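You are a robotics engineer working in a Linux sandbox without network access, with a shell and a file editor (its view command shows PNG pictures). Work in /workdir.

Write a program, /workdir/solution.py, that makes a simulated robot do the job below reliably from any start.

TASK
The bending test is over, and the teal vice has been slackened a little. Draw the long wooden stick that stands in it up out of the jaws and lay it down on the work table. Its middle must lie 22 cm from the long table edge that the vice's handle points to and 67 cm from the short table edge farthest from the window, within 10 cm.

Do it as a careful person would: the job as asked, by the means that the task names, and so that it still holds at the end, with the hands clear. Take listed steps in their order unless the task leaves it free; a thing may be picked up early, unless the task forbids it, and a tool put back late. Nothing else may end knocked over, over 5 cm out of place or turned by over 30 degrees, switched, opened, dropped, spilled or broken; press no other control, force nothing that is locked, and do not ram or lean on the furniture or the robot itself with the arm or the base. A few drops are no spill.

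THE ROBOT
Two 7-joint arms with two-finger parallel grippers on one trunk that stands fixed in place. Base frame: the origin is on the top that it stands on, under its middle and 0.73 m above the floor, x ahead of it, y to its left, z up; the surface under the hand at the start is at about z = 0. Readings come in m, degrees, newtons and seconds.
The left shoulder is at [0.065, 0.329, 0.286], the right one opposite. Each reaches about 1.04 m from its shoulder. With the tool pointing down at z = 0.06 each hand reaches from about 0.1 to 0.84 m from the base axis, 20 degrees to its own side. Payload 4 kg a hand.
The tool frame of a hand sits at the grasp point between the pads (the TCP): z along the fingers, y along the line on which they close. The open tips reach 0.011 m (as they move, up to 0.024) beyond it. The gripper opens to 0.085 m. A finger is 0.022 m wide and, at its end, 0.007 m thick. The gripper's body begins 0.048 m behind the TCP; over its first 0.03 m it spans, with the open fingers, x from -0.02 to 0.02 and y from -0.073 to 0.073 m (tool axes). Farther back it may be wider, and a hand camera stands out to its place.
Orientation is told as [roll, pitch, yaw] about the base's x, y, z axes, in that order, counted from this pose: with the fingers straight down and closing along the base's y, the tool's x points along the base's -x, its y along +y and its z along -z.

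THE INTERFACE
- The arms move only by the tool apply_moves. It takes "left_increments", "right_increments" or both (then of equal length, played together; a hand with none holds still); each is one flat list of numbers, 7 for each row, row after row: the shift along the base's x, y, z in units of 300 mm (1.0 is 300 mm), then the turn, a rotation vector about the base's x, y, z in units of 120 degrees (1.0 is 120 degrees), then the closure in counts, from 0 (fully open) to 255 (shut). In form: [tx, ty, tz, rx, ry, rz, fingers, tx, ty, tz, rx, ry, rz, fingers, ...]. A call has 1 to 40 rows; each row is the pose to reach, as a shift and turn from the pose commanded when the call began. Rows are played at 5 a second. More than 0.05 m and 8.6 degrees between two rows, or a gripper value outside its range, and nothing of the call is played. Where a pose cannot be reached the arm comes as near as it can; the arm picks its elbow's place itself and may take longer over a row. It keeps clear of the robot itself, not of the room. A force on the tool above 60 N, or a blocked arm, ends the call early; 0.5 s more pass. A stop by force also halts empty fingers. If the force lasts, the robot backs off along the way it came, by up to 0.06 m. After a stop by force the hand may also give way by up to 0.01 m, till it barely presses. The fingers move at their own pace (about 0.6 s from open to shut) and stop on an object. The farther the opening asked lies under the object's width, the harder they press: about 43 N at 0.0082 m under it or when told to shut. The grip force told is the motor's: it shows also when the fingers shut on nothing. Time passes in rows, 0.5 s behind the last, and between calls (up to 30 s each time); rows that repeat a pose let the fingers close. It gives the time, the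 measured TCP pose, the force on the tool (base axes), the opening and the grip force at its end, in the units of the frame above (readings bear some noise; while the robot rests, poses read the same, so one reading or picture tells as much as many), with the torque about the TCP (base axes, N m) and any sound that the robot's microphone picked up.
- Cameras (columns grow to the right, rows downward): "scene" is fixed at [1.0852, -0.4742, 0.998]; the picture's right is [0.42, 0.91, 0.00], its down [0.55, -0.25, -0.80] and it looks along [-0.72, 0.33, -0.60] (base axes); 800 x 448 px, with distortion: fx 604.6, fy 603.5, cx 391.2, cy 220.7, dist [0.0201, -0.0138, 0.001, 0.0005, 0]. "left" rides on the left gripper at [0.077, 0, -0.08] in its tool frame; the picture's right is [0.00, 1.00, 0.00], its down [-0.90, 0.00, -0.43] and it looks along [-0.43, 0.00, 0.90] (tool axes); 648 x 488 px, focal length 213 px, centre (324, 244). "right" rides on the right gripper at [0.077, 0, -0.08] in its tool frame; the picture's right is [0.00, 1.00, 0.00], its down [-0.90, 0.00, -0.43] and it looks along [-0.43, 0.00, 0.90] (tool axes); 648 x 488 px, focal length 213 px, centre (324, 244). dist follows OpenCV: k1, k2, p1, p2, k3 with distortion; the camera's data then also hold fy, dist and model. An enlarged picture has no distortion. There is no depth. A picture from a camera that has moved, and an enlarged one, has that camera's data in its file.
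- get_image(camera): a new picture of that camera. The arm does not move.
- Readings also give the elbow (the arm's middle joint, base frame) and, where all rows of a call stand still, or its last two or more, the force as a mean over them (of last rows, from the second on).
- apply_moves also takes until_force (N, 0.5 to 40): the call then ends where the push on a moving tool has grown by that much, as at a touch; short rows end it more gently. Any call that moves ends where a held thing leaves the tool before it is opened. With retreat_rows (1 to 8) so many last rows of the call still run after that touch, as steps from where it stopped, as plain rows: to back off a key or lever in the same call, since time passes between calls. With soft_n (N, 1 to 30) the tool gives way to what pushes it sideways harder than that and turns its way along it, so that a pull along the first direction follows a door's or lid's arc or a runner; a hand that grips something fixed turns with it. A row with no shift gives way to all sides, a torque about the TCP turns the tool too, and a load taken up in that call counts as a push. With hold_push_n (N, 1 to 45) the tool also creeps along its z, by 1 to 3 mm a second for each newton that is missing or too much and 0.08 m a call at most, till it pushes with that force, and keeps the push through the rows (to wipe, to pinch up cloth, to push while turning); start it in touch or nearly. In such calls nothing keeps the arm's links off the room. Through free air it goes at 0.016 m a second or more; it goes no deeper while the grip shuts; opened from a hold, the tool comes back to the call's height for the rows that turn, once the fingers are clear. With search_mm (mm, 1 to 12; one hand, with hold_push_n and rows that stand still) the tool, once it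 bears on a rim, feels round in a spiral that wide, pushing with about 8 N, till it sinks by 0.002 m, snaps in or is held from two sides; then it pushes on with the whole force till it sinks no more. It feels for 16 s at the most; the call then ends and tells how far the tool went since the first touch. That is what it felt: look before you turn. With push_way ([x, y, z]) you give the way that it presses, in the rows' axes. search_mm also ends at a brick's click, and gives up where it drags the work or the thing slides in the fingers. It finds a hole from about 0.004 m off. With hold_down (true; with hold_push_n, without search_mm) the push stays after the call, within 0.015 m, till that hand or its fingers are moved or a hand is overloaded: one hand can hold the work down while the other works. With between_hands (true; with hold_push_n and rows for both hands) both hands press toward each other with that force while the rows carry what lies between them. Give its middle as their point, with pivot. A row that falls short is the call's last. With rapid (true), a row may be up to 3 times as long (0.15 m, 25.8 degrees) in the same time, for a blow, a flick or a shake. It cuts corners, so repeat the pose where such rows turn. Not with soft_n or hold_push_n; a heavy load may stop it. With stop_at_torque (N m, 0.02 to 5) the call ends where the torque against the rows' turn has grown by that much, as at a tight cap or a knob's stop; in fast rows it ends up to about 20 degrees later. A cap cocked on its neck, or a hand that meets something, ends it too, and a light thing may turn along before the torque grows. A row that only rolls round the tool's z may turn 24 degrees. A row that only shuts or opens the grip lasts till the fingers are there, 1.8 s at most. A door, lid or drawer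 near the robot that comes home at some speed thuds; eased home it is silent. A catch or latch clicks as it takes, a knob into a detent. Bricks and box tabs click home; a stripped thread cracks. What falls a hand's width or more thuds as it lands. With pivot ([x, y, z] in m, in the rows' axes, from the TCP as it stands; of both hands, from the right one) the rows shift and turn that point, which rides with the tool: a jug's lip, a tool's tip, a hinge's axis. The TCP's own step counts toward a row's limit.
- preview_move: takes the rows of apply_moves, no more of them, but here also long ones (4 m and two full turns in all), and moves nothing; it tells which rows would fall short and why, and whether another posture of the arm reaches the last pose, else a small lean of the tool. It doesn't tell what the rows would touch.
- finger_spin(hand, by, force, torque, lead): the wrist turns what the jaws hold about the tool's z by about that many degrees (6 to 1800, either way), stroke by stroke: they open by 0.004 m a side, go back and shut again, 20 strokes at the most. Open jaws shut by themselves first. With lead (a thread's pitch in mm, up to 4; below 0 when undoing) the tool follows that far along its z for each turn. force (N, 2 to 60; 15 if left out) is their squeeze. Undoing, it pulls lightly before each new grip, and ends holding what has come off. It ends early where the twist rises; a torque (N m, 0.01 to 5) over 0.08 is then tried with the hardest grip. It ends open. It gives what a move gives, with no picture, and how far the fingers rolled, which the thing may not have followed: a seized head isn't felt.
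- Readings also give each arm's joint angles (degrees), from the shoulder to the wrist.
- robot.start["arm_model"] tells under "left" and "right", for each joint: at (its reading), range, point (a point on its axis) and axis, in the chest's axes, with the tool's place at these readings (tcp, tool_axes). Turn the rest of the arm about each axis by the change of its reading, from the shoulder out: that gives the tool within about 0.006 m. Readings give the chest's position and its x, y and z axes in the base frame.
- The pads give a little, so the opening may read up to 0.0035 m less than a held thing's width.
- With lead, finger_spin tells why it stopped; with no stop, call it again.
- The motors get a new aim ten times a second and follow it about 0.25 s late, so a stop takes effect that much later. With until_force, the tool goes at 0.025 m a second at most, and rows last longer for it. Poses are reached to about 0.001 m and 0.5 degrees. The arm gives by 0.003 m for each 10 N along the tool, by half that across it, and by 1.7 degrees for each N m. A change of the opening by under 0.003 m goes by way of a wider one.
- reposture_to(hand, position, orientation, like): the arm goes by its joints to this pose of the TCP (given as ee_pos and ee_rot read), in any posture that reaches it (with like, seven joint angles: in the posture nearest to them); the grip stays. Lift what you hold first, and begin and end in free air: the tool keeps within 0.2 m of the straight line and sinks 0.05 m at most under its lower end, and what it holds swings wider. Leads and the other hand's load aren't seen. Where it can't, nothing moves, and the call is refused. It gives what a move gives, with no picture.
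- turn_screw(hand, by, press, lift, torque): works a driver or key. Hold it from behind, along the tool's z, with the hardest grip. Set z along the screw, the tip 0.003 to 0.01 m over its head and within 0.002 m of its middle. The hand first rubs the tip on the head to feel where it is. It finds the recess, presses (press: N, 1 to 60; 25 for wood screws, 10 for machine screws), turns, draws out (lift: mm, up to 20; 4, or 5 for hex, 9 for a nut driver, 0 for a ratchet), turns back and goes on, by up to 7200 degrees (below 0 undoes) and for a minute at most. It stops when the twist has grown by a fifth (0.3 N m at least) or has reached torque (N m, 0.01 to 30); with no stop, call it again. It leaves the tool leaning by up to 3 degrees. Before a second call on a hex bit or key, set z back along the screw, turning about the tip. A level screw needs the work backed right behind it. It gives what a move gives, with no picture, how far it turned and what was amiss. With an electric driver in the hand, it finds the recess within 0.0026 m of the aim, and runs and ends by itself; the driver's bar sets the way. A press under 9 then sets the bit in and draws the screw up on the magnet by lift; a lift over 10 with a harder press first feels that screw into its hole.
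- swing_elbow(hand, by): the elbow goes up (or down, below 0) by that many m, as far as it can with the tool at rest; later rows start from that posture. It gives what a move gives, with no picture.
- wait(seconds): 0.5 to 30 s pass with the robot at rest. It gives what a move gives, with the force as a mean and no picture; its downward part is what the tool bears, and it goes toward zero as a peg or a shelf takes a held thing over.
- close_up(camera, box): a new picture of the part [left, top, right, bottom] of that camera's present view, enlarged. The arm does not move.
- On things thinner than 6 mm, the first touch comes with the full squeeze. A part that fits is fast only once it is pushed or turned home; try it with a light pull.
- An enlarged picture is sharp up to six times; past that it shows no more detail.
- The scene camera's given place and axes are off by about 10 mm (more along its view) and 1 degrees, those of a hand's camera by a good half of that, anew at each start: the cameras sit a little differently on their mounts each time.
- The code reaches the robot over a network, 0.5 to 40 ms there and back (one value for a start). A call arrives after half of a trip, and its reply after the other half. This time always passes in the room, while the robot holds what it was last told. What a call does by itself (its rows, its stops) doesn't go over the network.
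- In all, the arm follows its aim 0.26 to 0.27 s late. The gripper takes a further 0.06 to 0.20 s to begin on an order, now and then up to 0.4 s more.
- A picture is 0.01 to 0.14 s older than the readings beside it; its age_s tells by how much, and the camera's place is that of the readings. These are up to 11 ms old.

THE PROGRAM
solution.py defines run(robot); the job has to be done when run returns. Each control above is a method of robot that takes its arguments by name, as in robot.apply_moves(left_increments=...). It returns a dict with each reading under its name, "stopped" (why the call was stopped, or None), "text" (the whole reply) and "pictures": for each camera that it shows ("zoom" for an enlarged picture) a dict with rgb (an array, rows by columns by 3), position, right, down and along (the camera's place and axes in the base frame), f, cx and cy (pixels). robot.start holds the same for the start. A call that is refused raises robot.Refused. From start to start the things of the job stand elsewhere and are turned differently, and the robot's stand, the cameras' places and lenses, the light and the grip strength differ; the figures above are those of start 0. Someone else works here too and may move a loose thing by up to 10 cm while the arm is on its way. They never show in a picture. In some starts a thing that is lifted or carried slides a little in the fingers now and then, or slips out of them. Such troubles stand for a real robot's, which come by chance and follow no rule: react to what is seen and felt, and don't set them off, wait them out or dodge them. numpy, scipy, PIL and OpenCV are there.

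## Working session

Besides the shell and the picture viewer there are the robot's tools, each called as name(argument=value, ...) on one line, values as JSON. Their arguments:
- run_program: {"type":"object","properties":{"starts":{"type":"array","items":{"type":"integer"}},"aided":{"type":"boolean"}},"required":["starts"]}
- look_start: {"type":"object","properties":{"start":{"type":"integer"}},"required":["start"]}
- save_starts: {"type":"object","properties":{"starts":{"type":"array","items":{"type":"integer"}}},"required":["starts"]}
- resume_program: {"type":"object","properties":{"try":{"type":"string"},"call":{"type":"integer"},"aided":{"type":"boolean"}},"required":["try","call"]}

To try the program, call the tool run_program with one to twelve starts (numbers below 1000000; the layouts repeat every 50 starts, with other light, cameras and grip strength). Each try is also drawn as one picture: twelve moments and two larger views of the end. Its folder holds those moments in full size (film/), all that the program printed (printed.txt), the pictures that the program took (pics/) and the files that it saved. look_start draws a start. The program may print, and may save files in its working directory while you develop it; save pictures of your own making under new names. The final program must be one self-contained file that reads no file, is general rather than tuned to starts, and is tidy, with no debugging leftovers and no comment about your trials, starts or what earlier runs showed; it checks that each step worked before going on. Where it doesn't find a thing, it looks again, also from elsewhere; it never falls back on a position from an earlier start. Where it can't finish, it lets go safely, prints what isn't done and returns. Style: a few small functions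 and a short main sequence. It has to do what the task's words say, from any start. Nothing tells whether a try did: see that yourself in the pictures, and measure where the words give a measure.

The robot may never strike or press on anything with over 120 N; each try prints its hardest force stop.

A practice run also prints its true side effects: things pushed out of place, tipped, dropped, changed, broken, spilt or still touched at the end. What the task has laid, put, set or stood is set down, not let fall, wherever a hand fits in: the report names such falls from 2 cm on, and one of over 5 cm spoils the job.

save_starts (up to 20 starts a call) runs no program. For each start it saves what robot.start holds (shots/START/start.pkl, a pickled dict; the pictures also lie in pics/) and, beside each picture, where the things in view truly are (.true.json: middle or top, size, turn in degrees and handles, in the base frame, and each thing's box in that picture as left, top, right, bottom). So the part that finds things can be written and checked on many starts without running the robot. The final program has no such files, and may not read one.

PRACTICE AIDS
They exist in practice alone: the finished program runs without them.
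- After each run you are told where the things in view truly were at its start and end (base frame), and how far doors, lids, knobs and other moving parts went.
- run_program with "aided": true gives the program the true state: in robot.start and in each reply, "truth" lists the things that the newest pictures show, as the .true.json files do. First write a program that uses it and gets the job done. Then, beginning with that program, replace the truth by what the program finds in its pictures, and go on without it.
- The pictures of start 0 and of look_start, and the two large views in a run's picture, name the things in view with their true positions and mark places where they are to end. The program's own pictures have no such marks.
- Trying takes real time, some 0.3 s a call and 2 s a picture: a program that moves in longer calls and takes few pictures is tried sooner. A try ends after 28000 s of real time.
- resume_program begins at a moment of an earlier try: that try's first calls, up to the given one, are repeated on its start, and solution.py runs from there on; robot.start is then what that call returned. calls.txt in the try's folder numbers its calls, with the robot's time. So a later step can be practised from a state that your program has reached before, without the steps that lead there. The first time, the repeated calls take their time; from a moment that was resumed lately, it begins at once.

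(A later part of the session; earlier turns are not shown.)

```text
truly, at the start (base frame, m): long wooden stick middle [0.285, 0.272, 0.308], turned 0.0 degrees; work table top [0.235, -0.14, 0.0], turned 0.0 degrees; long wooden stick middle [0.285, 0.272, 0.531], turned to -0.0 degrees (shut 0.0, open 100.0); long wooden stick middle [0.285, 0.272, 0.475], turned to -0.0 degrees (shut 0.0, open 100.0); long wooden stick middle [0.285, 0.272, 0.587], turned to 0.0 degrees (shut 0.0, open 100.0); long wooden stick middle [0.285, 0.272, 0.419], turned to -0.0 degrees (shut 0.0, open 100.0); long wooden stick middle [0.285, 0.272, 0.363], turned to -0.0 degrees (shut 0.0, open 100.0); long wooden stick middle [0.285, 0.272, 0.252], turned to 0.0 degrees (shut 0.0, open 100.0); long wooden stick middle [0.284, 0.272, 0.196], turned to 0.0 degrees (shut 0.0, open 100.0); long wooden stick middle [0.284, 0.272, 0.14], turned to 0.0 degrees (shut 0.0, open 100.0); pine block middle [0.35, 0.02, 0.019], turned 0.0 degrees; spare wooden stick middle [0.541, 0.049, 0.003], turned to -0.0 degrees (shut 0.0, open 100.0); long wooden stick middle [0.284, 0.272, 0.084], turned to 0.0 degrees (shut 0.0, open 100.0); spare wooden stick middle [0.539, -0.006, 0.003], turned to -0.0 degrees (shut 0.0, open 100.0); spare wooden stick middle [0.538, -0.062, 0.003], turned to -0.0 degrees (shut 0.0, open 100.0)
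truly, at the end (base frame, m): long wooden stick middle [0.14, -0.046, 0.005], turned -1.0 degrees; work table top [0.235, -0.14, 0.0], turned 0.0 degrees; long wooden stick middle [0.139, -0.102, 0.005], turned to 0.0 degrees (shut 0.0, open 100.0); pencil middle [0.18, -0.14, 0.004], turned 84.0 degrees; stick offcut middle [0.21, -0.01, 0.003], turned 20.0 degrees; stick offcut middle [0.27, -0.045, 0.003], turned -15.0 degrees; long wooden stick middle [0.138, -0.158, 0.005], turned to 0.0 degrees (shut 0.0, open 100.0); long wooden stick middle [0.141, 0.01, 0.005], turned to -0.0 degrees (shut 0.0, open 100.0); tape measure middle [0.35, -0.15, 0.033], turned 30.0 degrees; stick offcut middle [0.24, 0.035, 0.003], turned 5.0 degrees; long wooden stick middle [0.137, -0.214, 0.005], turned to 0.0 degrees (shut 0.0, open 100.0); long wooden stick middle [0.142, 0.066, 0.005], turned to -0.0 degrees (shut 0.0, open 100.0); pine block middle [0.35, 0.02, 0.019], turned 0.0 degrees; vice handle middle [0.201, 0.294, 0.05], turned to 780.0 degrees (shut 0.0, open 4368.0); long wooden stick middle [0.136, -0.27, 0.005], turned to 0.0 degrees (shut 0.0, open 100.0); vice jaw middle [0.26, 0.294, 0.047], slid to 0.0065 (shut 0.0, open 0.036)
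truly, parts that move: long wooden stick turns from 0 (shut) to 100 (open) degrees: -0 at the start, -0 to -0 on the way, -0 at the end; long wooden stick turns from 0 (shut) to 100 (open) degrees: -0 at the start, -0 to -0 on the way, 0 at the end; long wooden stick turns from 0 (shut) to 100 (open) degrees: 0 at the start, 0 to 0 on the way, 0 at the end; long wooden stick turns from 0 (shut) to 100 (open) degrees: -0 at the start, -0 to -0 on the way, 0 at the end; long wooden stick turns from 0 (shut) to 100 (open) degrees: -0 at the start, -0 to -0 on the way, -0 at the end; long wooden stick turns from 0 (shut) to 100 (open) degrees: 0 at the start, 0 to 0.1 on the way, 0.1 at the end; long wooden stick turns from 0 (shut) to 100 (open) degrees: 0 at the start, 0 to 0 on the way, 0 at the end; long wooden stick turns from 0 (shut) to 100 (open) degrees: 0 at the start, 0 to 0 on the way, 0 at the end
Done: the stick lies on the table, its middle 4 cm from the goal.

start 24: the program ran to its end; ended at 93 s after 47 calls; force stops 0; side effects: none; picture: runs/016_start24/film.png
truly, at the start (base frame, m): long wooden stick middle [0.285, 0.272, 0.308], turned 0.0 degrees; work table top [0.235, -0.14, 0.0], turned 0.0 degrees; long wooden stick middle [0.285, 0.272, 0.475], turned to -0.0 degrees (shut 0.0, open 100.0); long wooden stick middle [0.285, 0.272, 0.531], turned to -0.0 degrees (shut 0.0, open 100.0); long wooden stick middle [0.285, 0.272, 0.419], turned to -0.0 degrees (shut 0.0, open 100.0); long wooden stick middle [0.285, 0.272, 0.587], turned to 0.0 degrees (shut 0.0, open 100.0); long wooden stick middle [0.285, 0.272, 0.363], turned to -0.0 degrees (shut 0.0, open 100.0); long wooden stick middle [0.285, 0.272,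 0.252], turned to 0.0 degrees (shut 0.0, open 100.0); long wooden stick middle [0.284, 0.272, 0.196], turned to 0.0 degrees (shut 0.0, open 100.0); long wooden stick middle [0.284, 0.272, 0.14], turned to 0.0 degrees (shut 0.0, open 100.0); long wooden stick middle [0.284, 0.272, 0.084], turned to 0.0 degrees (shut 0.0, open 100.0); pine block middle [0.35, 0.02, 0.019], turned 0.0 degrees; spare wooden stick middle [0.541, 0.049, 0.003], turned to -0.0 degrees (shut 0.0, open 100.0); spare wooden stick middle [0.539, -0.006, 0.003], turned to -0.0 degrees (shut 0.0, open 100.0); spare wooden stick middle [0.538, -0.062, 0.003], turned to -0.0 degrees (shut 0.0, open 100.0); vice jaw middle [0.26, 0.294, 0.047], slid to 0.0065 (shut 0.0, open 0.036)
truly, at the end (base frame, m): long wooden stick middle [0.132, -0.063, 0.005], turned 0.0 degrees; work table top [0.235, -0.14, 0.0], turned 0.0 degrees; long wooden stick middle [0.132, -0.118, 0.005], turned to -0.0 degrees (shut 0.0, open 100.0); pencil middle [0.18, -0.14, 0.004], turned 84.0 degrees; stick offcut middle [0.21, -0.01, 0.003], turned 20.0 degrees; long wooden stick middle [0.132, -0.007, 0.005], turned to 0.0 degrees (shut 0.0, open 100.0); stick offcut middle [0.27, -0.045, 0.003], turned -15.0 degrees; tape measure middle [0.35, -0.15, 0.033], turned 30.0 degrees; long wooden stick middle [0.132, -0.174, 0.005], turned to -0.0 degrees (shut 0.0, open 100.0); stick offcut middle [0.24, 0.035, 0.003], turned 5.0 degrees; long wooden stick middle [0.132, 0.049, 0.005], turned to 0.0 degrees (shut 0.0, open 100.0); pine block middle [0.35, 0.02, 0.019], turned 0.0 degrees; long wooden stick middle [0.132, -0.23, 0.005], turned to -0.0 degrees (shut 0.0, open 100.0); long wooden stick middle [0.132, 0.105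, 0.005], turned to -0.0 degrees (shut 0.0, open 100.0); short wooden stick middle [0.103, 0.502, 0.003], turned -57.0 degrees; short wooden stick middle [0.07, 0.552, 0.003], turned to 0.0 degrees (shut 0.0, open 100.0)
truly, parts that move: long wooden stick turns from 0 (shut) to 100 (open) degrees: -0 at the start, -0 to -0 on the way, -0 at the end; long wooden stick turns from 0 (shut) to 100 (open) degrees: -0 at the start, -0 to -0 on the way, -0 at the end; long wooden stick turns from 0 (shut) to 100 (open) degrees: -0 at the start, -0 to -0 on the way, -0 at the end; long wooden stick turns from 0 (shut) to 100 (open) degrees: 0 at the start, 0 to 0 on the way, 0 at the end; long wooden stick turns from 0 (shut) to 100 (open) degrees: -0 at the start, -0 to -0 on the way, -0 at the end; long wooden stick turns from 0 (shut) to 100 (open) degrees: 0 at the start, 0 to 0 on the way, 0 at the end; long wooden stick turns from 0 (shut) to 100 (open) degrees: 0 at the start, 0 to 0 on the way, 0 at the end; long wooden stick turns from 0 (shut) to 100 (open) degrees: 0 at the start, 0 to 0.2 on the way, 0 at the end
Done: the stick lies on the table, its middle 5 cm from the goal.

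start 25: the program ran to its end; ended at 91 s after 45 calls; force stops 0; side effects: none; picture: runs/016_start25/film.png
truly, at the start (base frame, m): long wooden stick middle [0.285, 0.322, 0.308], turned 0.0 degrees; work table top [0.235, -0.09, 0.0], turned 0.0 degrees; long wooden stick middle [0.285, 0.322, 0.475], turned to -0.0 degrees (shut 0.0, open 100.0); long wooden stick middle [0.285, 0.322, 0.419], turned to -0.0 degrees (shut 0.0, open 100.0); long wooden stick middle [0.285, 0.322, 0.531], turned to -0.0 degrees (shut 0.0, open 100.0); long wooden stick middle [0.285, 0.322, 0.363], turned to -0.0 degrees (shut 0.0, open 100.0); long wooden stick middle [0.285, 0.322, 0.587], turned to 0.0 degrees (shut 0.0, open 100.0); long wooden stick middle [0.285, 0.322, 0.252], turned to 0.0 degrees (shut 0.0, open 100.0); long wooden stick middle [0.284, 0.322, 0.196], turned to 0.0 degrees (shut 0.0, open 100.0); long wooden stick middle [0.284, 0.322, 0.14], turned to 0.0 degrees (shut 0.0, open 100.0); long wooden stick middle [0.284, 0.322, 0.084], turned to 0.0 degrees (shut 0.0, open 100.0); pine block middle [0.35, 0.07, 0.019], turned 0.0 degrees; vice jaw middle [0.26, 0.344, 0.047], slid to 0.0065 (shut 0.0, open 0.036); tape measure middle [0.35, -0.1, 0.033], turned 30.0 degrees
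truly, at the end (base frame, m): long wooden stick middle [0.137, 0.056, 0.005], turned -1.0 degrees; work table top [0.235, -0.09, 0.0], turned 0.0 degrees; pencil middle [0.18, -0.09, 0.004], turned 84.0 degrees; long wooden stick middle [0.134, -0.056, 0.005], turned to -0.0 degrees (shut 0.0, open 100.0); long wooden stick middle [0.133, -0.111, 0.005], turned to -0.0 degrees (shut 0.0, open 100.0); tape measure middle [0.35, -0.1, 0.033], turned 30.0 degrees; long wooden stick middle [0.136, 0.0, 0.005], turned to 0.0 degrees (shut 0.0, open 100.0); long wooden stick middle [0.132, -0.167, 0.005], turned to -0.0 degrees (shut 0.0, open 100.0); stick offcut middle [0.27, 0.005, 0.003], turned -15.0 degrees; stick offcut middle [0.21, 0.04, 0.003], turned 20.0 degrees; long wooden stick middle [0.131, -0.223, 0.005], turned to -0.0 degrees (shut 0.0, open 100.0); stick offcut middle [0.24, 0.085, 0.003], turned 5.0 degrees; pine block middle [0.35, 0.07, 0.019], turned 0.0 degrees; safety goggles middle [0.38, -0.27, 0.037], turned -80.0 degrees; long wooden stick middle [0.138, 0.112, 0.005], turned to -0.0 degrees (shut 0.0, open 100.0)
truly, parts that move: long wooden stick turns from 0 (shut) to 100 (open) degrees: -0 at the start, -0 to -0 on the way, -0 at the end; long wooden stick turns from 0 (shut) to 100 (open) degrees: -0 at the start, -0 to -0 on the way, -0 at the end; long wooden stick turns from 0 (shut) to 100 (open) degrees: -0 at the start, -0 to -0 on the way, -0 at the end; long wooden stick turns from 0 (shut) to 100 (open) degrees: -0 at the start, -0 to -0 on the way, -0 at the end; long wooden stick turns from 0 (shut) to 100 (open) degrees: 0 at the start, 0 to 0 on the way, -0 at the end; long wooden stick turns from 0 (shut) to 100 (open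) degrees: 0 at the start, 0 to 0 on the way, 0 at the end; long wooden stick turns from 0 (shut) to 100 (open) degrees: 0 at the start, 0 to 0 on the way, 0 at the end; long wooden stick turns from 0 (shut) to 100 (open) degrees: 0 at the start, 0 to 0 on the way, 0 at the end
Done: the stick lies on the table, its middle 6 cm from the goal.

start 26: the program ran to its end; ended at 85 s after 43 calls; force stops 0; side effects: none; picture: runs/016_start26/film.png
truly, at the start (base frame, m): long wooden stick middle [0.335, 0.272, 0.308], turned 0.0 degrees; work table top [0.285, -0.14, 0.0], turned 0.0 degrees; long wooden stick middle [0.335, 0.272, 0.475], turned to -0.0 degrees (shut 0.0, open 100.0); long wooden stick middle [0.335, 0.272, 0.419], turned to -0.0 degrees (shut 0.0, open 100.0); long wooden stick middle [0.335, 0.272, 0.531], turned to -0.0 degrees (shut 0.0, open 100.0); long wooden stick middle [0.335, 0.272, 0.363], turned to -0.0 degrees (shut 0.0, open 100.0); long wooden stick middle [0.335, 0.272, 0.587], turned to 0.0 degrees (shut 0.0, open 100.0); long wooden stick middle [0.335, 0.272, 0.252], turned to 0.0 degrees (shut 0.0, open 100.0); long wooden stick middle [0.334, 0.272, 0.196], turned to 0.0 degrees (shut 0.0, open 100.0); long wooden stick middle [0.334, 0.272, 0.14], turned to 0.0 degrees (shut 0.0, open 100.0); long wooden stick middle [0.334, 0.272, 0.084], turned to 0.0 degrees (shut 0.0, open 100.0); pine block middle [0.4, 0.02, 0.019], turned 0.0 degrees; vice handle middle [0.251, 0.294, 0.05], turned to 780.0 degrees (shut 0.0, open 4368.0); vice jaw middle [0.31, 0.294, 0.047], slid to 0.0065 (shut 0.0, open 0.036); tape measure middle [0.4, -0.15, 0.033], turned 30.0 degrees; long wooden stick middle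 [0.334, 0.272, 0.028], turned to 0.0 degrees (shut 0.0, open 100.0)
truly, at the end (base frame, m): long wooden stick middle [0.152, -0.051, 0.005], turned 0.0 degrees; work table top [0.285, -0.14, 0.0], turned 0.0 degrees; long wooden stick middle [0.151, -0.107, 0.005], turned to 0.0 degrees (shut 0.0, open 100.0); pencil middle [0.23, -0.14, 0.004], turned 84.0 degrees; long wooden stick middle [0.151, -0.163, 0.005], turned to 0.0 degrees (shut 0.0, open 100.0); long wooden stick middle [0.152, 0.005, 0.005], turned to -0.0 degrees (shut 0.0, open 100.0); stick offcut middle [0.26, -0.01, 0.003], turned 20.0 degrees; stick offcut middle [0.32, -0.045, 0.003], turned -15.0 degrees; long wooden stick middle [0.151, -0.219, 0.005], turned to 0.0 degrees (shut 0.0, open 100.0); long wooden stick middle [0.152, 0.061, 0.005], turned to -0.0 degrees (shut 0.0, open 100.0); stick offcut middle [0.29, 0.035, 0.003], turned 5.0 degrees; tape measure middle [0.4, -0.15, 0.033], turned 30.0 degrees; long wooden stick middle [0.151, -0.275, 0.005], turned to 0.0 degrees (shut 0.0, open 100.0); long wooden stick middle [0.153, 0.117, 0.005], turned to -0.0 degrees (shut 0.0, open 100.0); pine block middle [0.4, 0.02, 0.019], turned 0.0 degrees
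truly, parts that move: long wooden stick turns from 0 (shut) to 100 (open) degrees: -0 at the start, -0 to -0 on the way, -0 at the end; long wooden stick turns from 0 (shut) to 100 (open) degrees: -0 at the start, -0 to -0 on the way, -0 at the end; long wooden stick turns from 0 (shut) to 100 (open) degrees: -0 at the start, -0 to -0 on the way, -0 at the end; long wooden stick turns from 0 (shut) to 100 (open) degrees: -0 at the start, -0 to -0 on the way, -0 at the end; long wooden stick turns from 0 (shut) to 100 (open) degrees: 0 at the start, 0 to 0 on the way, 0 at the end; long wooden stick turns from 0 (shut) to 100 (open) degrees: 0 at the start, 0 to 0 on the way, 0 at the end; long wooden stick turns from 0 (shut) to 100 (open) degrees: 0 at the start, 0 to 0 on the way, 0 at the end; long wooden stick turns from 0 (shut) to 100 (open) degrees: 0 at the start, 0 to 0 on the way, 0 at the end
Done: the stick lies on the table, its middle 1 cm from the goal.

start 27: the program ran to its end; ended at 90 s after 45 calls; force stops 0; side effects: none; picture: runs/016_start27/film.png
truly, at the start (base frame, m): long wooden stick middle [0.335, 0.272, 0.308], turned 0.0 degrees; work table top [0.285, -0.14, 0.0], turned 0.0 degrees; long wooden stick middle [0.335, 0.272, 0.475], turned to -0.0 degrees (shut 0.0, open 100.0); long wooden stick middle [0.335, 0.272, 0.531], turned to -0.0 degrees (shut 0.0, open 100.0); long wooden stick middle [0.335, 0.272, 0.419], turned to -0.0 degrees (shut 0.0, open 100.0); long wooden stick middle [0.335, 0.272, 0.587], turned to 0.0 degrees (shut 0.0, open 100.0); long wooden stick middle [0.335, 0.272, 0.363], turned to -0.0 degrees (shut 0.0, open 100.0); long wooden stick middle [0.335, 0.272, 0.252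], turned to 0.0 degrees (shut 0.0, open 100.0); long wooden stick middle [0.334, 0.272, 0.196], turned to 0.0 degrees (shut 0.0, open 100.0); long wooden stick middle [0.334, 0.272, 0.14], turned to 0.0 degrees (shut 0.0, open 100.0); pine block middle [0.4, 0.02, 0.019], turned 0.0 degrees; long wooden stick middle [0.334, 0.272, 0.084], turned to 0.0 degrees (shut 0.0, open 100.0); tape measure middle [0.4, -0.15, 0.033], turned 30.0 degrees; spare wooden stick middle [0.589, -0.006, 0.003], turned to -0.0 degrees (shut 0.0, open 100.0); spare wooden stick middle [0.588, -0.062, 0.003], turned to -0.0 degrees (shut 0.0, open 100.0); vice handle middle [0.251, 0.294, 0.05], turned to 780.0 degrees (shut 0.0, open 4368.0)
truly, at the end (base frame, m): long wooden stick middle [0.147, -0.033, 0.005], turned 0.0 degrees; work table top [0.285, -0.14, 0.0], turned 0.0 degrees; long wooden stick middle [0.148, -0.089, 0.005], turned to -0.0 degrees (shut 0.0, open 100.0); long wooden stick middle [0.148, -0.145, 0.005], turned to 0.0 degrees (shut 0.0, open 100.0); pencil middle [0.23, -0.14, 0.004], turned 84.0 degrees; stick offcut middle [0.26, -0.01, 0.003], turned 20.0 degrees; long wooden stick middle [0.147, 0.023, 0.005], turned to 0.0 degrees (shut 0.0, open 100.0); long wooden stick middle [0.148, -0.2, 0.005], turned to 0.0 degrees (shut 0.0, open 100.0); stick offcut middle [0.32, -0.045, 0.003], turned -15.0 degrees; stick offcut middle [0.29, 0.035, 0.003], turned 5.0 degrees; long wooden stick middle [0.147, 0.079, 0.005], turned to 0.0 degrees (shut 0.0, open 100.0); tape measure middle [0.4, -0.15, 0.033], turned 30.0 degrees; long wooden stick middle [0.148, -0.256, 0.005], turned to 0.0 degrees (shut 0.0, open 100.0); pine block middle [0.4, 0.02, 0.019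], turned 0.0 degrees; vice handle middle [0.251, 0.294, 0.05], turned to 780.0 degrees (shut 0.0, open 4368.0)
truly, parts that move: long wooden stick turns from 0 (shut) to 100 (open) degrees: -0 at the start, -0 to -0 on the way, -0 at the end; long wooden stick turns from 0 (shut) to 100 (open) degrees: -0 at the start, -0 to -0 on the way, -0 at the end; long wooden stick turns from 0 (shut) to 100 (open) degrees: -0 at the start, -0 to -0 on the way, -0 at the end; long wooden stick turns from 0 (shut) to 100 (open) degrees: 0 at the start, 0 to 0 on the way, 0 at the end; long wooden stick turns from 0 (shut) to 100 (open) degrees: -0 at the start, -0 to -0 on the way, -0 at the end; long wooden stick turns from 0 (shut) to 100 (open) degrees: 0 at the start, 0 to 0 on the way, 0 at the end; long wooden stick turns from 0 (shut) to 100 (open) degrees: 0 at the start, 0 to 0 on the way, 0 at the end; long wooden stick turns from 0 (shut) to 100 (open) degrees: 0 at the start, 0 to 0 on the way, 0 at the end
Done: the stick lies on the table, its middle 0 cm from the goal.

start 28: the program ran to its end; ended at 86 s after 43 calls; force stops 0; side effects: none; picture: runs/016_start28/film.png
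truly, at the start (base frame, m): long wooden stick middle [0.285, 0.322, 0.308], turned 0.0 degrees; work table top [0.235, -0.09, 0.0], turned 0.0 degrees; long wooden stick middle [0.285, 0.322, 0.475], turned to -0.0 degrees (shut 0.0, open 100.0); long wooden stick middle [0.285, 0.322, 0.531], turned to -0.0 degrees (shut 0.0, open 100.0); long wooden stick middle [0.285, 0.322, 0.419], turned to -0.0 degrees (shut 0.0, open 100.0); long wooden stick middle [0.285, 0.322, 0.587], turned to 0.0 degrees (shut 0.0, open 100.0); long wooden stick middle [0.285, 0.322, 0.363], turned to -0.0 degrees (shut 0.0, open 100.0); long wooden stick middle [0.285, 0.322, 0.252], turned to 0.0 degrees (shut 0.0, open 100.0); long wooden stick middle [0.284, 0.322, 0.196], turned to 0.0 degrees (shut 0.0, open 100.0); long wooden stick middle [0.284, 0.322, 0.14], turned to 0.0 degrees (shut 0.0, open 100.0); pine block middle [0.35, 0.07, 0.019], turned 0.0 degrees; long wooden stick middle [0.284, 0.322, 0.084], turned to 0.0 degrees (shut 0.0, open 100.0); tape measure middle [0.35, -0.1, 0.033], turned 30.0 degrees; spare wooden stick middle [0.539, 0.044, 0.003], turned to -0.0 degrees (shut 0.0, open 100.0); spare wooden stick middle [0.538, -0.012, 0.003], turned to -0.0 degrees (shut 0.0, open 100.0); spare wooden stick middle [0.541, 0.099, 0.003], turned to -0.0 degrees (shut 0.0, open 100.0)
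truly, at the end (base frame, m): long wooden stick middle [0.14, 0.04, 0.005], turned 1.0 degrees; work table top [0.235, -0.09, 0.0], turned 0.0 degrees; pencil middle [0.18, -0.09, 0.004], turned 84.0 degrees; long wooden stick middle [0.143, -0.071, 0.005], turned to -0.0 degrees (shut 0.0, open 100.0); long wooden stick middle [0.144, -0.127, 0.005], turned to -0.0 degrees (shut 0.0, open 100.0); tape measure middle [0.35, -0.1, 0.033], turned 30.0 degrees; long wooden stick middle [0.142, -0.016, 0.005], turned to -0.0 degrees (shut 0.0, open 100.0); long wooden stick middle [0.146, -0.183, 0.005], turned to -0.0 degrees (shut 0.0, open 100.0); stick offcut middle [0.27, 0.005, 0.003], turned -15.0 degrees; stick offcut middle [0.21, 0.04, 0.003], turned 20.0 degrees; long wooden stick middle [0.147, -0.239, 0.005], turned to -0.0 degrees (shut 0.0, open 100.0); stick offcut middle [0.24, 0.085, 0.003], turned 5.0 degrees; long wooden stick middle [0.139, 0.096, 0.005], turned to 0.0 degrees (shut 0.0, open 100.0); pine block middle [0.35, 0.07, 0.019], turned 0.0 degrees; safety goggles middle [0.38, -0.27, 0.037], turned -80.0 degrees
truly, parts that move: long wooden stick turns from 0 (shut) to 100 (open) degrees: -0 at the start, -0 to -0 on the way, -0 at the end; long wooden stick turns from 0 (shut) to 100 (open) degrees: -0 at the start, -0 to -0 on the way, -0 at the end; long wooden stick turns from 0 (shut) to 100 (open) degrees: -0 at the start, -0 to -0 on the way, -0 at the end; long wooden stick turns from 0 (shut) to 100 (open) degrees: 0 at the start, 0 to 0 on the way, 0 at the end; long wooden stick turns from 0 (shut) to 100 (open) degrees: -0 at the start, -0 to -0 on the way, -0 at the end; long wooden stick turns from 0 (shut) to 100 (open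) degrees: 0 at the start, 0 to 0 on the way, 0 at the end; long wooden stick turns from 0 (shut) to 100 (open) degrees: 0 at the start, 0 to 0 on the way, 0 at the end; long wooden stick turns from 0 (shut) to 100 (open) degrees: 0 at the start, 0 to 0 on the way, -0 at the end
Done: the stick lies on the table, its middle 6 cm from the goal.

start 29: the program ran to its end; ended at 94 s after 47 calls; force stops 0; side effects: none; picture: runs/016_start29/film.png
truly, at the start (base frame, m): long wooden stick middle [0.335, 0.272, 0.308], turned 0.0 degrees; work table top [0.285, -0.14, 0.0], turned 0.0 degrees; long wooden stick middle [0.335, 0.272, 0.419], turned to -0.0 degrees (shut 0.0, open 100.0); long wooden stick middle [0.335, 0.272, 0.475], turned to -0.0 degrees (shut 0.0, open 100.0); long wooden stick middle [0.335, 0.272, 0.363], turned to -0.0 degrees (shut 0.0, open 100.0); long wooden stick middle [0.335, 0.272, 0.531], turned to -0.0 degrees (shut 0.0, open 100.0); long wooden stick middle [0.335, 0.272, 0.587], turned to 0.0 degrees (shut 0.0, open 100.0); long wooden stick middle [0.335, 0.272, 0.252], turned to 0.0 degrees (shut 0.0, open 100.0); long wooden stick middle [0.334, 0.272, 0.196], turned to 0.0 degrees (shut 0.0, open 100.0); long wooden stick middle [0.334, 0.272, 0.14], turned to 0.0 degrees (shut 0.0, open 100.0); long wooden stick middle [0.334, 0.272, 0.084], turned to 0.0 degrees (shut 0.0, open 100.0); pine block middle [0.4, 0.02, 0.019], turned 0.0 degrees; vice jaw middle [0.31, 0.294, 0.047], slid to 0.0065 (shut 0.0, open 0.036); vice handle middle [0.251, 0.294, 0.05], turned to 780.0 degrees (shut 0.0, open 4368.0); long wooden stick middle [0.334, 0.272, 0.028], turned to 0.0 degrees (shut 0.0,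 open 100.0); spare wooden stick middle [0.591, 0.049, 0.003], turned to -0.0 degrees (shut 0.0, open 100.0)
truly, at the end (base frame, m): long wooden stick middle [0.144, -0.031, 0.005], turned 0.0 degrees; work table top [0.285, -0.14, 0.0], turned 0.0 degrees; long wooden stick middle [0.144, -0.087, 0.005], turned to 0.0 degrees (shut 0.0, open 100.0); long wooden stick middle [0.145, -0.143, 0.005], turned to 0.0 degrees (shut 0.0, open 100.0); pencil middle [0.23, -0.14, 0.004], turned 84.0 degrees; stick offcut middle [0.26, -0.01, 0.003], turned 20.0 degrees; long wooden stick middle [0.143, 0.025, 0.005], turned to -0.0 degrees (shut 0.0, open 100.0); long wooden stick middle [0.145, -0.198, 0.005], turned to 0.0 degrees (shut 0.0, open 100.0); stick offcut middle [0.32, -0.045, 0.003], turned -15.0 degrees; stick offcut middle [0.29, 0.035, 0.003], turned 5.0 degrees; long wooden stick middle [0.143, 0.081, 0.005], turned to -0.0 degrees (shut 0.0, open 100.0); tape measure middle [0.4, -0.15, 0.033], turned 30.0 degrees; long wooden stick middle [0.145, -0.254, 0.005], turned to 0.0 degrees (shut 0.0, open 100.0); short wooden stick middle [0.223, 0.647, 0.003], turned to -0.0 degrees (shut 0.0, open 100.0); short wooden stick middle [0.19, 0.697, 0.003], turned -57.0 degrees; short wooden stick middle [0.255, 0.596, 0.003], turned to -0.0 degrees (shut 0.0, open 100.0)
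truly, parts that move: long wooden stick turns from 0 (shut) to 100 (open) degrees: -0 at the start, -0 to -0 on the way, -0 at the end; long wooden stick turns from 0 (shut) to 100 (open) degrees: -0 at the start, -0 to -0 on the way, -0 at the end; long wooden stick turns from 0 (shut) to 100 (open) degrees: -0 at the start, -0 to -0 on the way, -0 at the end; long wooden stick turns from 0 (shut) to 100 (open) degrees: -0 at the start, -0 to -0 on the way, -0 at the end; long wooden stick turns from 0 (shut) to 100 (open) degrees: 0 at the start, 0 to 0 on the way, 0 at the end; long wooden stick turns from 0 (shut) to 100 (open) degrees: 0 at the start, 0 to 0 on the way, 0 at the end; long wooden stick turns from 0 (shut) to 100 (open) degrees: 0 at the start, 0 to 0 on the way, 0 at the end; long wooden stick turns from 0 (shut) to 100 (open) degrees: 0 at the start, 0 to 0.2 on the way, 0 at the end
Done: the stick lies on the table, its middle 1 cm from the goal.

start 30: the program ran to its end; ended at 96 s after 48 calls; force stops 0; side effects: none; picture: runs/016_start30/film.png
truly, at the start (base frame, m): long wooden stick middle [0.335, 0.272, 0.308], turned 0.0 degrees; work table top [0.285, -0.14, 0.0], turned 0.0 degrees; long wooden stick middle [0.335, 0.272, 0.419], turned to -0.0 degrees (shut 0.0, open 100.0); long wooden stick middle [0.335, 0.272, 0.475], turned to -0.0 degrees (shut 0.0, open 100.0); long wooden stick middle [0.335, 0.272, 0.363], turned to -0.0 degrees (shut 0.0, open 100.0); long wooden stick middle [0.335, 0.272, 0.531], turned to -0.0 degrees (shut 0.0, open 100.0); long wooden stick middle [0.335, 0.272, 0.587], turned to 0.0 degrees (shut 0.0, open 100.0); long wooden stick middle [0.335, 0.272,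 0.252], turned to 0.0 degrees (shut 0.0, open 100.0); long wooden stick middle [0.334, 0.272, 0.196], turned to 0.0 degrees (shut 0.0, open 100.0); long wooden stick middle [0.334, 0.272, 0.14], turned to 0.0 degrees (shut 0.0, open 100.0); long wooden stick middle [0.334, 0.272, 0.084], turned to 0.0 degrees (shut 0.0, open 100.0); short wooden stick middle [0.318, 0.452, 0.003], turned to -0.0 degrees (shut 0.0, open 100.0); short wooden stick middle [0.285, 0.502, 0.003], turned -57.0 degrees; pine block middle [0.4, 0.02, 0.019], turned 0.0 degrees; short wooden stick middle [0.35, 0.401, 0.003], turned to -0.0 degrees (shut 0.0, open 100.0); short wooden stick middle [0.252, 0.552, 0.003], turned to 0.0 degrees (shut 0.0, open 100.0)
truly, at the end (base frame, m): long wooden stick middle [0.141, -0.052, 0.005], turned 0.0 degrees; work table top [0.285, -0.14, 0.0], turned 0.0 degrees; long wooden stick middle [0.141, -0.108, 0.005], turned to -0.0 degrees (shut 0.0, open 100.0); pencil middle [0.23, -0.14, 0.004], turned 84.0 degrees; long wooden stick middle [0.142, -0.164, 0.005], turned to -0.0 degrees (shut 0.0, open 100.0); long wooden stick middle [0.14, 0.003, 0.005], turned to 0.0 degrees (shut 0.0, open 100.0); stick offcut middle [0.26, -0.01, 0.003], turned 20.0 degrees; stick offcut middle [0.32, -0.045, 0.003], turned -15.0 degrees; long wooden stick middle [0.142, -0.22, 0.005], turned to -0.0 degrees (shut 0.0, open 100.0); long wooden stick middle [0.14, 0.059, 0.005], turned to 0.0 degrees (shut 0.0, open 100.0); short wooden stick middle [0.22, 0.603, 0.003], turned to 0.0 degrees (shut 0.0, open 100.0); stick offcut middle [0.29, 0.035, 0.003], turned 5.0 degrees; tape measure middle [0.4, -0.15, 0.033], turned 30.0 degrees; short wooden stick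 middle [0.252, 0.552, 0.003], turned to 0.0 degrees (shut 0.0, open 100.0); long wooden stick middle [0.142, -0.276, 0.005], turned to -0.0 degrees (shut 0.0, open 100.0); long wooden stick middle [0.139, 0.115, 0.005], turned to 0.0 degrees (shut 0.0, open 100.0)
truly, parts that move: long wooden stick turns from 0 (shut) to 100 (open) degrees: -0 at the start, -0 to -0 on the way, -0 at the end; long wooden stick turns from 0 (shut) to 100 (open) degrees: -0 at the start, -0 to -0 on the way, -0 at the end; long wooden stick turns from 0 (shut) to 100 (open) degrees: -0 at the start, -0 to -0 on the way, -0 at the end; long wooden stick turns from 0 (shut) to 100 (open) degrees: -0 at the start, -0 to -0 on the way, -0 at the end; long wooden stick turns from 0 (shut) to 100 (open) degrees: 0 at the start, 0 to 0 on the way, 0 at the end; long wooden stick turns from 0 (shut) to 100 (open) degrees: 0 at the start, 0 to 0 on the way, 0 at the end; long wooden stick turns from 0 (shut) to 100 (open) degrees: 0 at the start, 0 to 0 on the way, 0 at the end; long wooden stick turns from 0 (shut) to 100 (open) degrees: 0 at the start, 0 to 0.3 on the way, 0 at the end
Done: the stick lies on the table, its middle 1 cm from the goal.

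start 31: the program ran to its end; ended at 87 s after 43 calls; force stops 0; side effects: none; picture: runs/016_start31/film.png
truly, at the start (base frame, m): long wooden stick middle [0.285, 0.272, 0.308], turned 0.0 degrees; work table top [0.235, -0.14, 0.0], turned 0.0 degrees; long wooden stick middle [0.285, 0.272, 0.475], turned to -0.0 degrees (shut 0.0, open 100.0); long wooden stick middle [0.285, 0.272, 0.531], turned to -0.0 degrees (shut 0.0, open 100.0); long wooden stick middle [0.285, 0.272, 0.419], turned to -0.0 degrees (shut 0.0, open 100.0); long wooden stick middle [0.285, 0.272, 0.587], turned to 0.0 degrees (shut 0.0, open 100.0); long wooden stick middle [0.285, 0.272, 0.363], turned to -0.0 degrees (shut 0.0, open 100.0); long wooden stick middle [0.285, 0.272, 0.252], turned to 0.0 degrees (shut 0.0, open 100.0); long wooden stick middle [0.284, 0.272, 0.196], turned to 0.0 degrees (shut 0.0, open 100.0); long wooden stick middle [0.284, 0.272, 0.14], turned to 0.0 degrees (shut 0.0, open 100.0); pine block middle [0.35, 0.02, 0.019], turned 0.0 degrees; spare wooden stick middle [0.541, 0.049, 0.003], turned to -0.0 degrees (shut 0.0, open 100.0); spare wooden stick middle [0.539, -0.006, 0.003], turned to -0.0 degrees (shut 0.0, open 100.0); long wooden stick middle [0.284, 0.272, 0.084], turned to 0.0 degrees (shut 0.0, open 100.0); spare wooden stick middle [0.538, -0.062, 0.003], turned to -0.0 degrees (shut 0.0, open 100.0)
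truly, at the end (base frame, m): long wooden stick middle [0.128, -0.069, 0.005], turned 1.0 degrees; work table top [0.235, -0.14, 0.0], turned 0.0 degrees; pencil middle [0.18, -0.14, 0.004], turned 84.0 degrees; long wooden stick middle [0.129, -0.125, 0.005], turned to -0.0 degrees (shut 0.0, open 100.0); stick offcut middle [0.21, -0.01, 0.003], turned 20.0 degrees; long wooden stick middle [0.126, -0.013, 0.005], turned to 0.0 degrees (shut 0.0, open 100.0); stick offcut middle [0.27, -0.045, 0.003], turned -15.0 degrees; tape measure middle [0.35, -0.15, 0.033], turned 30.0 degrees; long wooden stick middle [0.13, -0.181, 0.005], turned to -0.0 degrees (shut 0.0, open 100.0); stick offcut middle [0.24, 0.035, 0.003], turned 5.0 degrees; long wooden stick middle [0.125, 0.043, 0.005], turned to 0.0 degrees (shut 0.0, open 100.0); pine block middle [0.35, 0.02, 0.019], turned 0.0 degrees; long wooden stick middle [0.132, -0.237, 0.005], turned to -0.0 degrees (shut 0.0, open 100.0); long wooden stick middle [0.124, 0.098, 0.005], turned to 0.0 degrees (shut 0.0, open 100.0); short wooden stick middle [0.14, 0.594, 0.003], turned -57.0 degrees; short wooden stick middle [0.173, 0.544, 0.003], turned to -0.0 degrees (shut 0.0, open 100.0)
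truly, parts that move: long wooden stick turns from 0 (shut) to 100 (open) degrees: -0 at the start, -0 to -0 on the way, -0 at the end; long wooden stick turns from 0 (shut) to 100 (open) degrees: -0 at the start, -0 to -0 on the way, -0 at the end; long wooden stick turns from 0 (shut) to 100 (open) degrees: -0 at the start, -0 to -0 on the way, -0 at the end; long wooden stick turns from 0 (shut) to 100 (open) degrees: 0 at the start, 0 to 0 on the way, 0 at the end; long wooden stick turns from 0 (shut) to 100 (open) degrees: -0 at the start, -0 to -0 on the way, -0 at the end; long wooden stick turns from 0 (shut) to 100 (open) degrees: 0 at the start, 0 to 0 on the way, 0 at the end; long wooden stick turns from 0 (shut) to 100 (open) degrees: 0 at the start, 0 to 0 on the way, 0 at the end; long wooden stick turns from 0 (shut) to 100 (open) degrees: 0 at the start, 0 to 0 on the way, -0 at the end
Done: the stick lies on the table, its middle 4 cm from the goal.
```

View /workdir/runs/016_start25/film.png

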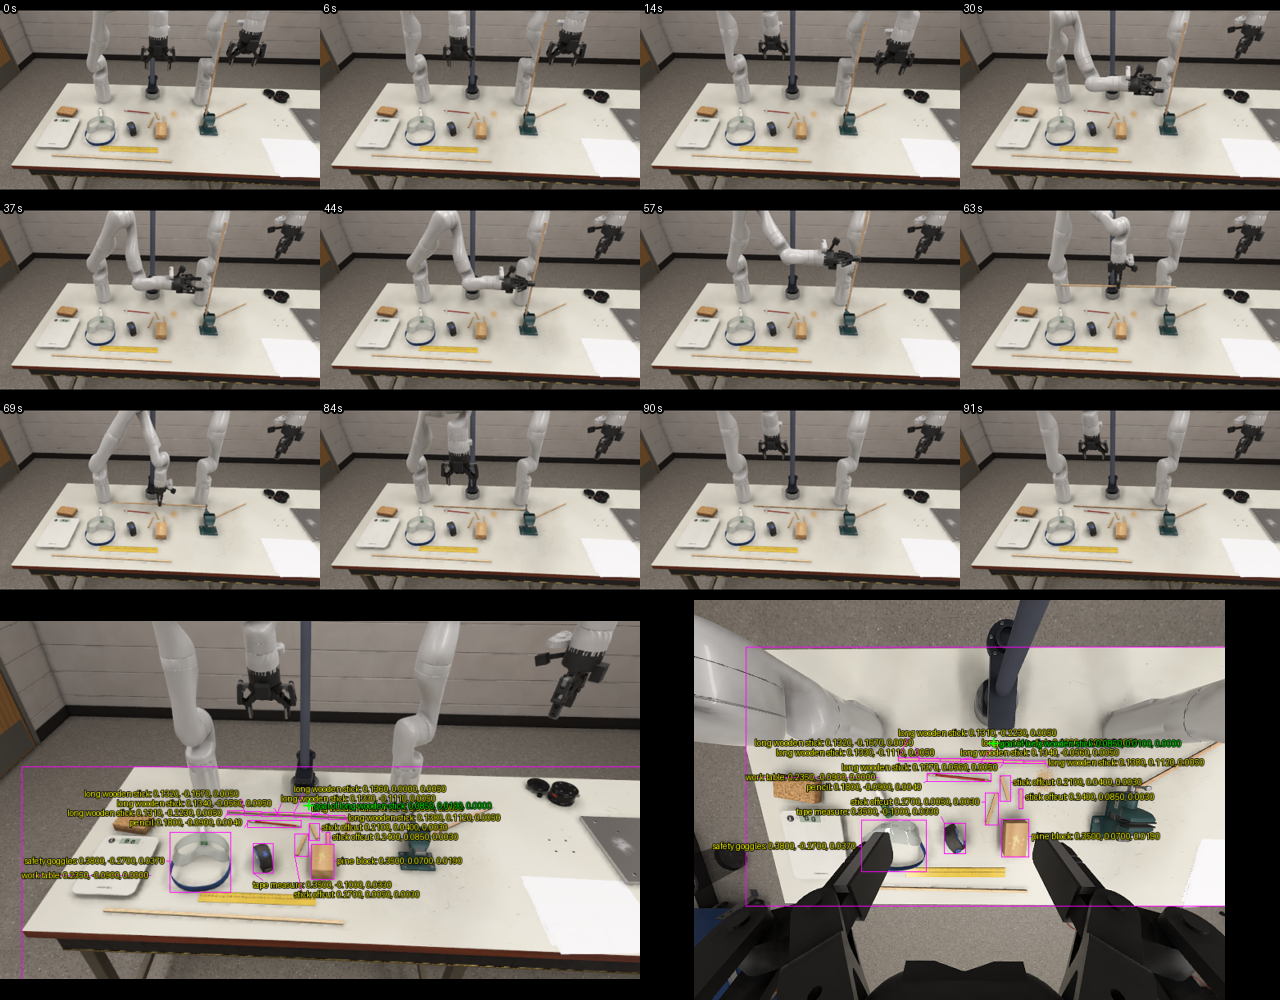

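```bash
cd /workdir; ls runs/016_start25/pics runs/016_start25/film; grep -c 'stopped' runs/016_start*/calls.txt; sed -n 18,40p runs/016_start25/calls.txt | cut -c1-200
```

```text
runs/016_start25/film:
00_0s.png
01_6s.png
02_14s.png
03_30s.png
04_37s.png
05_44s.png
06_57s.png
07_63s.png
08_69s.png
09_84s.png
10_90s.png
11_91s.png

runs/016_start25/pics:
000_left.json
000_left.png
000_right.json
000_right.png
000_scene.json
000_scene.png
003_right.json
003_right.png
007_right.json
007_right.png
010_right.json
010_right.png
019_right.json
019_right.png
022_right.json
022_right.png
038_right.json
038_right.png
050_right.json
050_right.png
053_right.json
053_right.png
057_right.json
057_right.png
runs/016_start20/calls.txt:0
runs/016_start21/calls.txt:0
runs/016_start22/calls.txt:0
runs/016_start23/calls.txt:0
runs/016_start24/calls.txt:0
runs/016_start25/calls.txt:0
runs/016_start26/calls.txt:0
runs/016_start27/calls.txt:0
runs/016_start28/calls.txt:0
runs/016_start29/calls.txt:0
runs/016_start30/calls.txt:0
runs/016_start31/calls.txt:0
18 33.9 s get_image
19 36.6 s apply_moves
20 38.5 s apply_moves
21 41.0 s apply_moves
22 43.6 s wait
23 44.7 s apply_moves
24 47.2 s wait
25 48.4 s apply_moves
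26 56.9 s apply_moves
27 58.1 s apply_moves
28 63.3 s apply_moves
29 64.3 s wait
30 64.3 s get_image
31 67.6 s apply_moves
32 69.3 s apply_moves
33 71.6 s apply_moves
34 73.7 s apply_moves
35 75.6 s apply_moves
36 79.0 s apply_moves
37 83.5 s apply_moves
38 84.5 s wait
39 84.5 s get_image
40 86.8 s apply_moves
```

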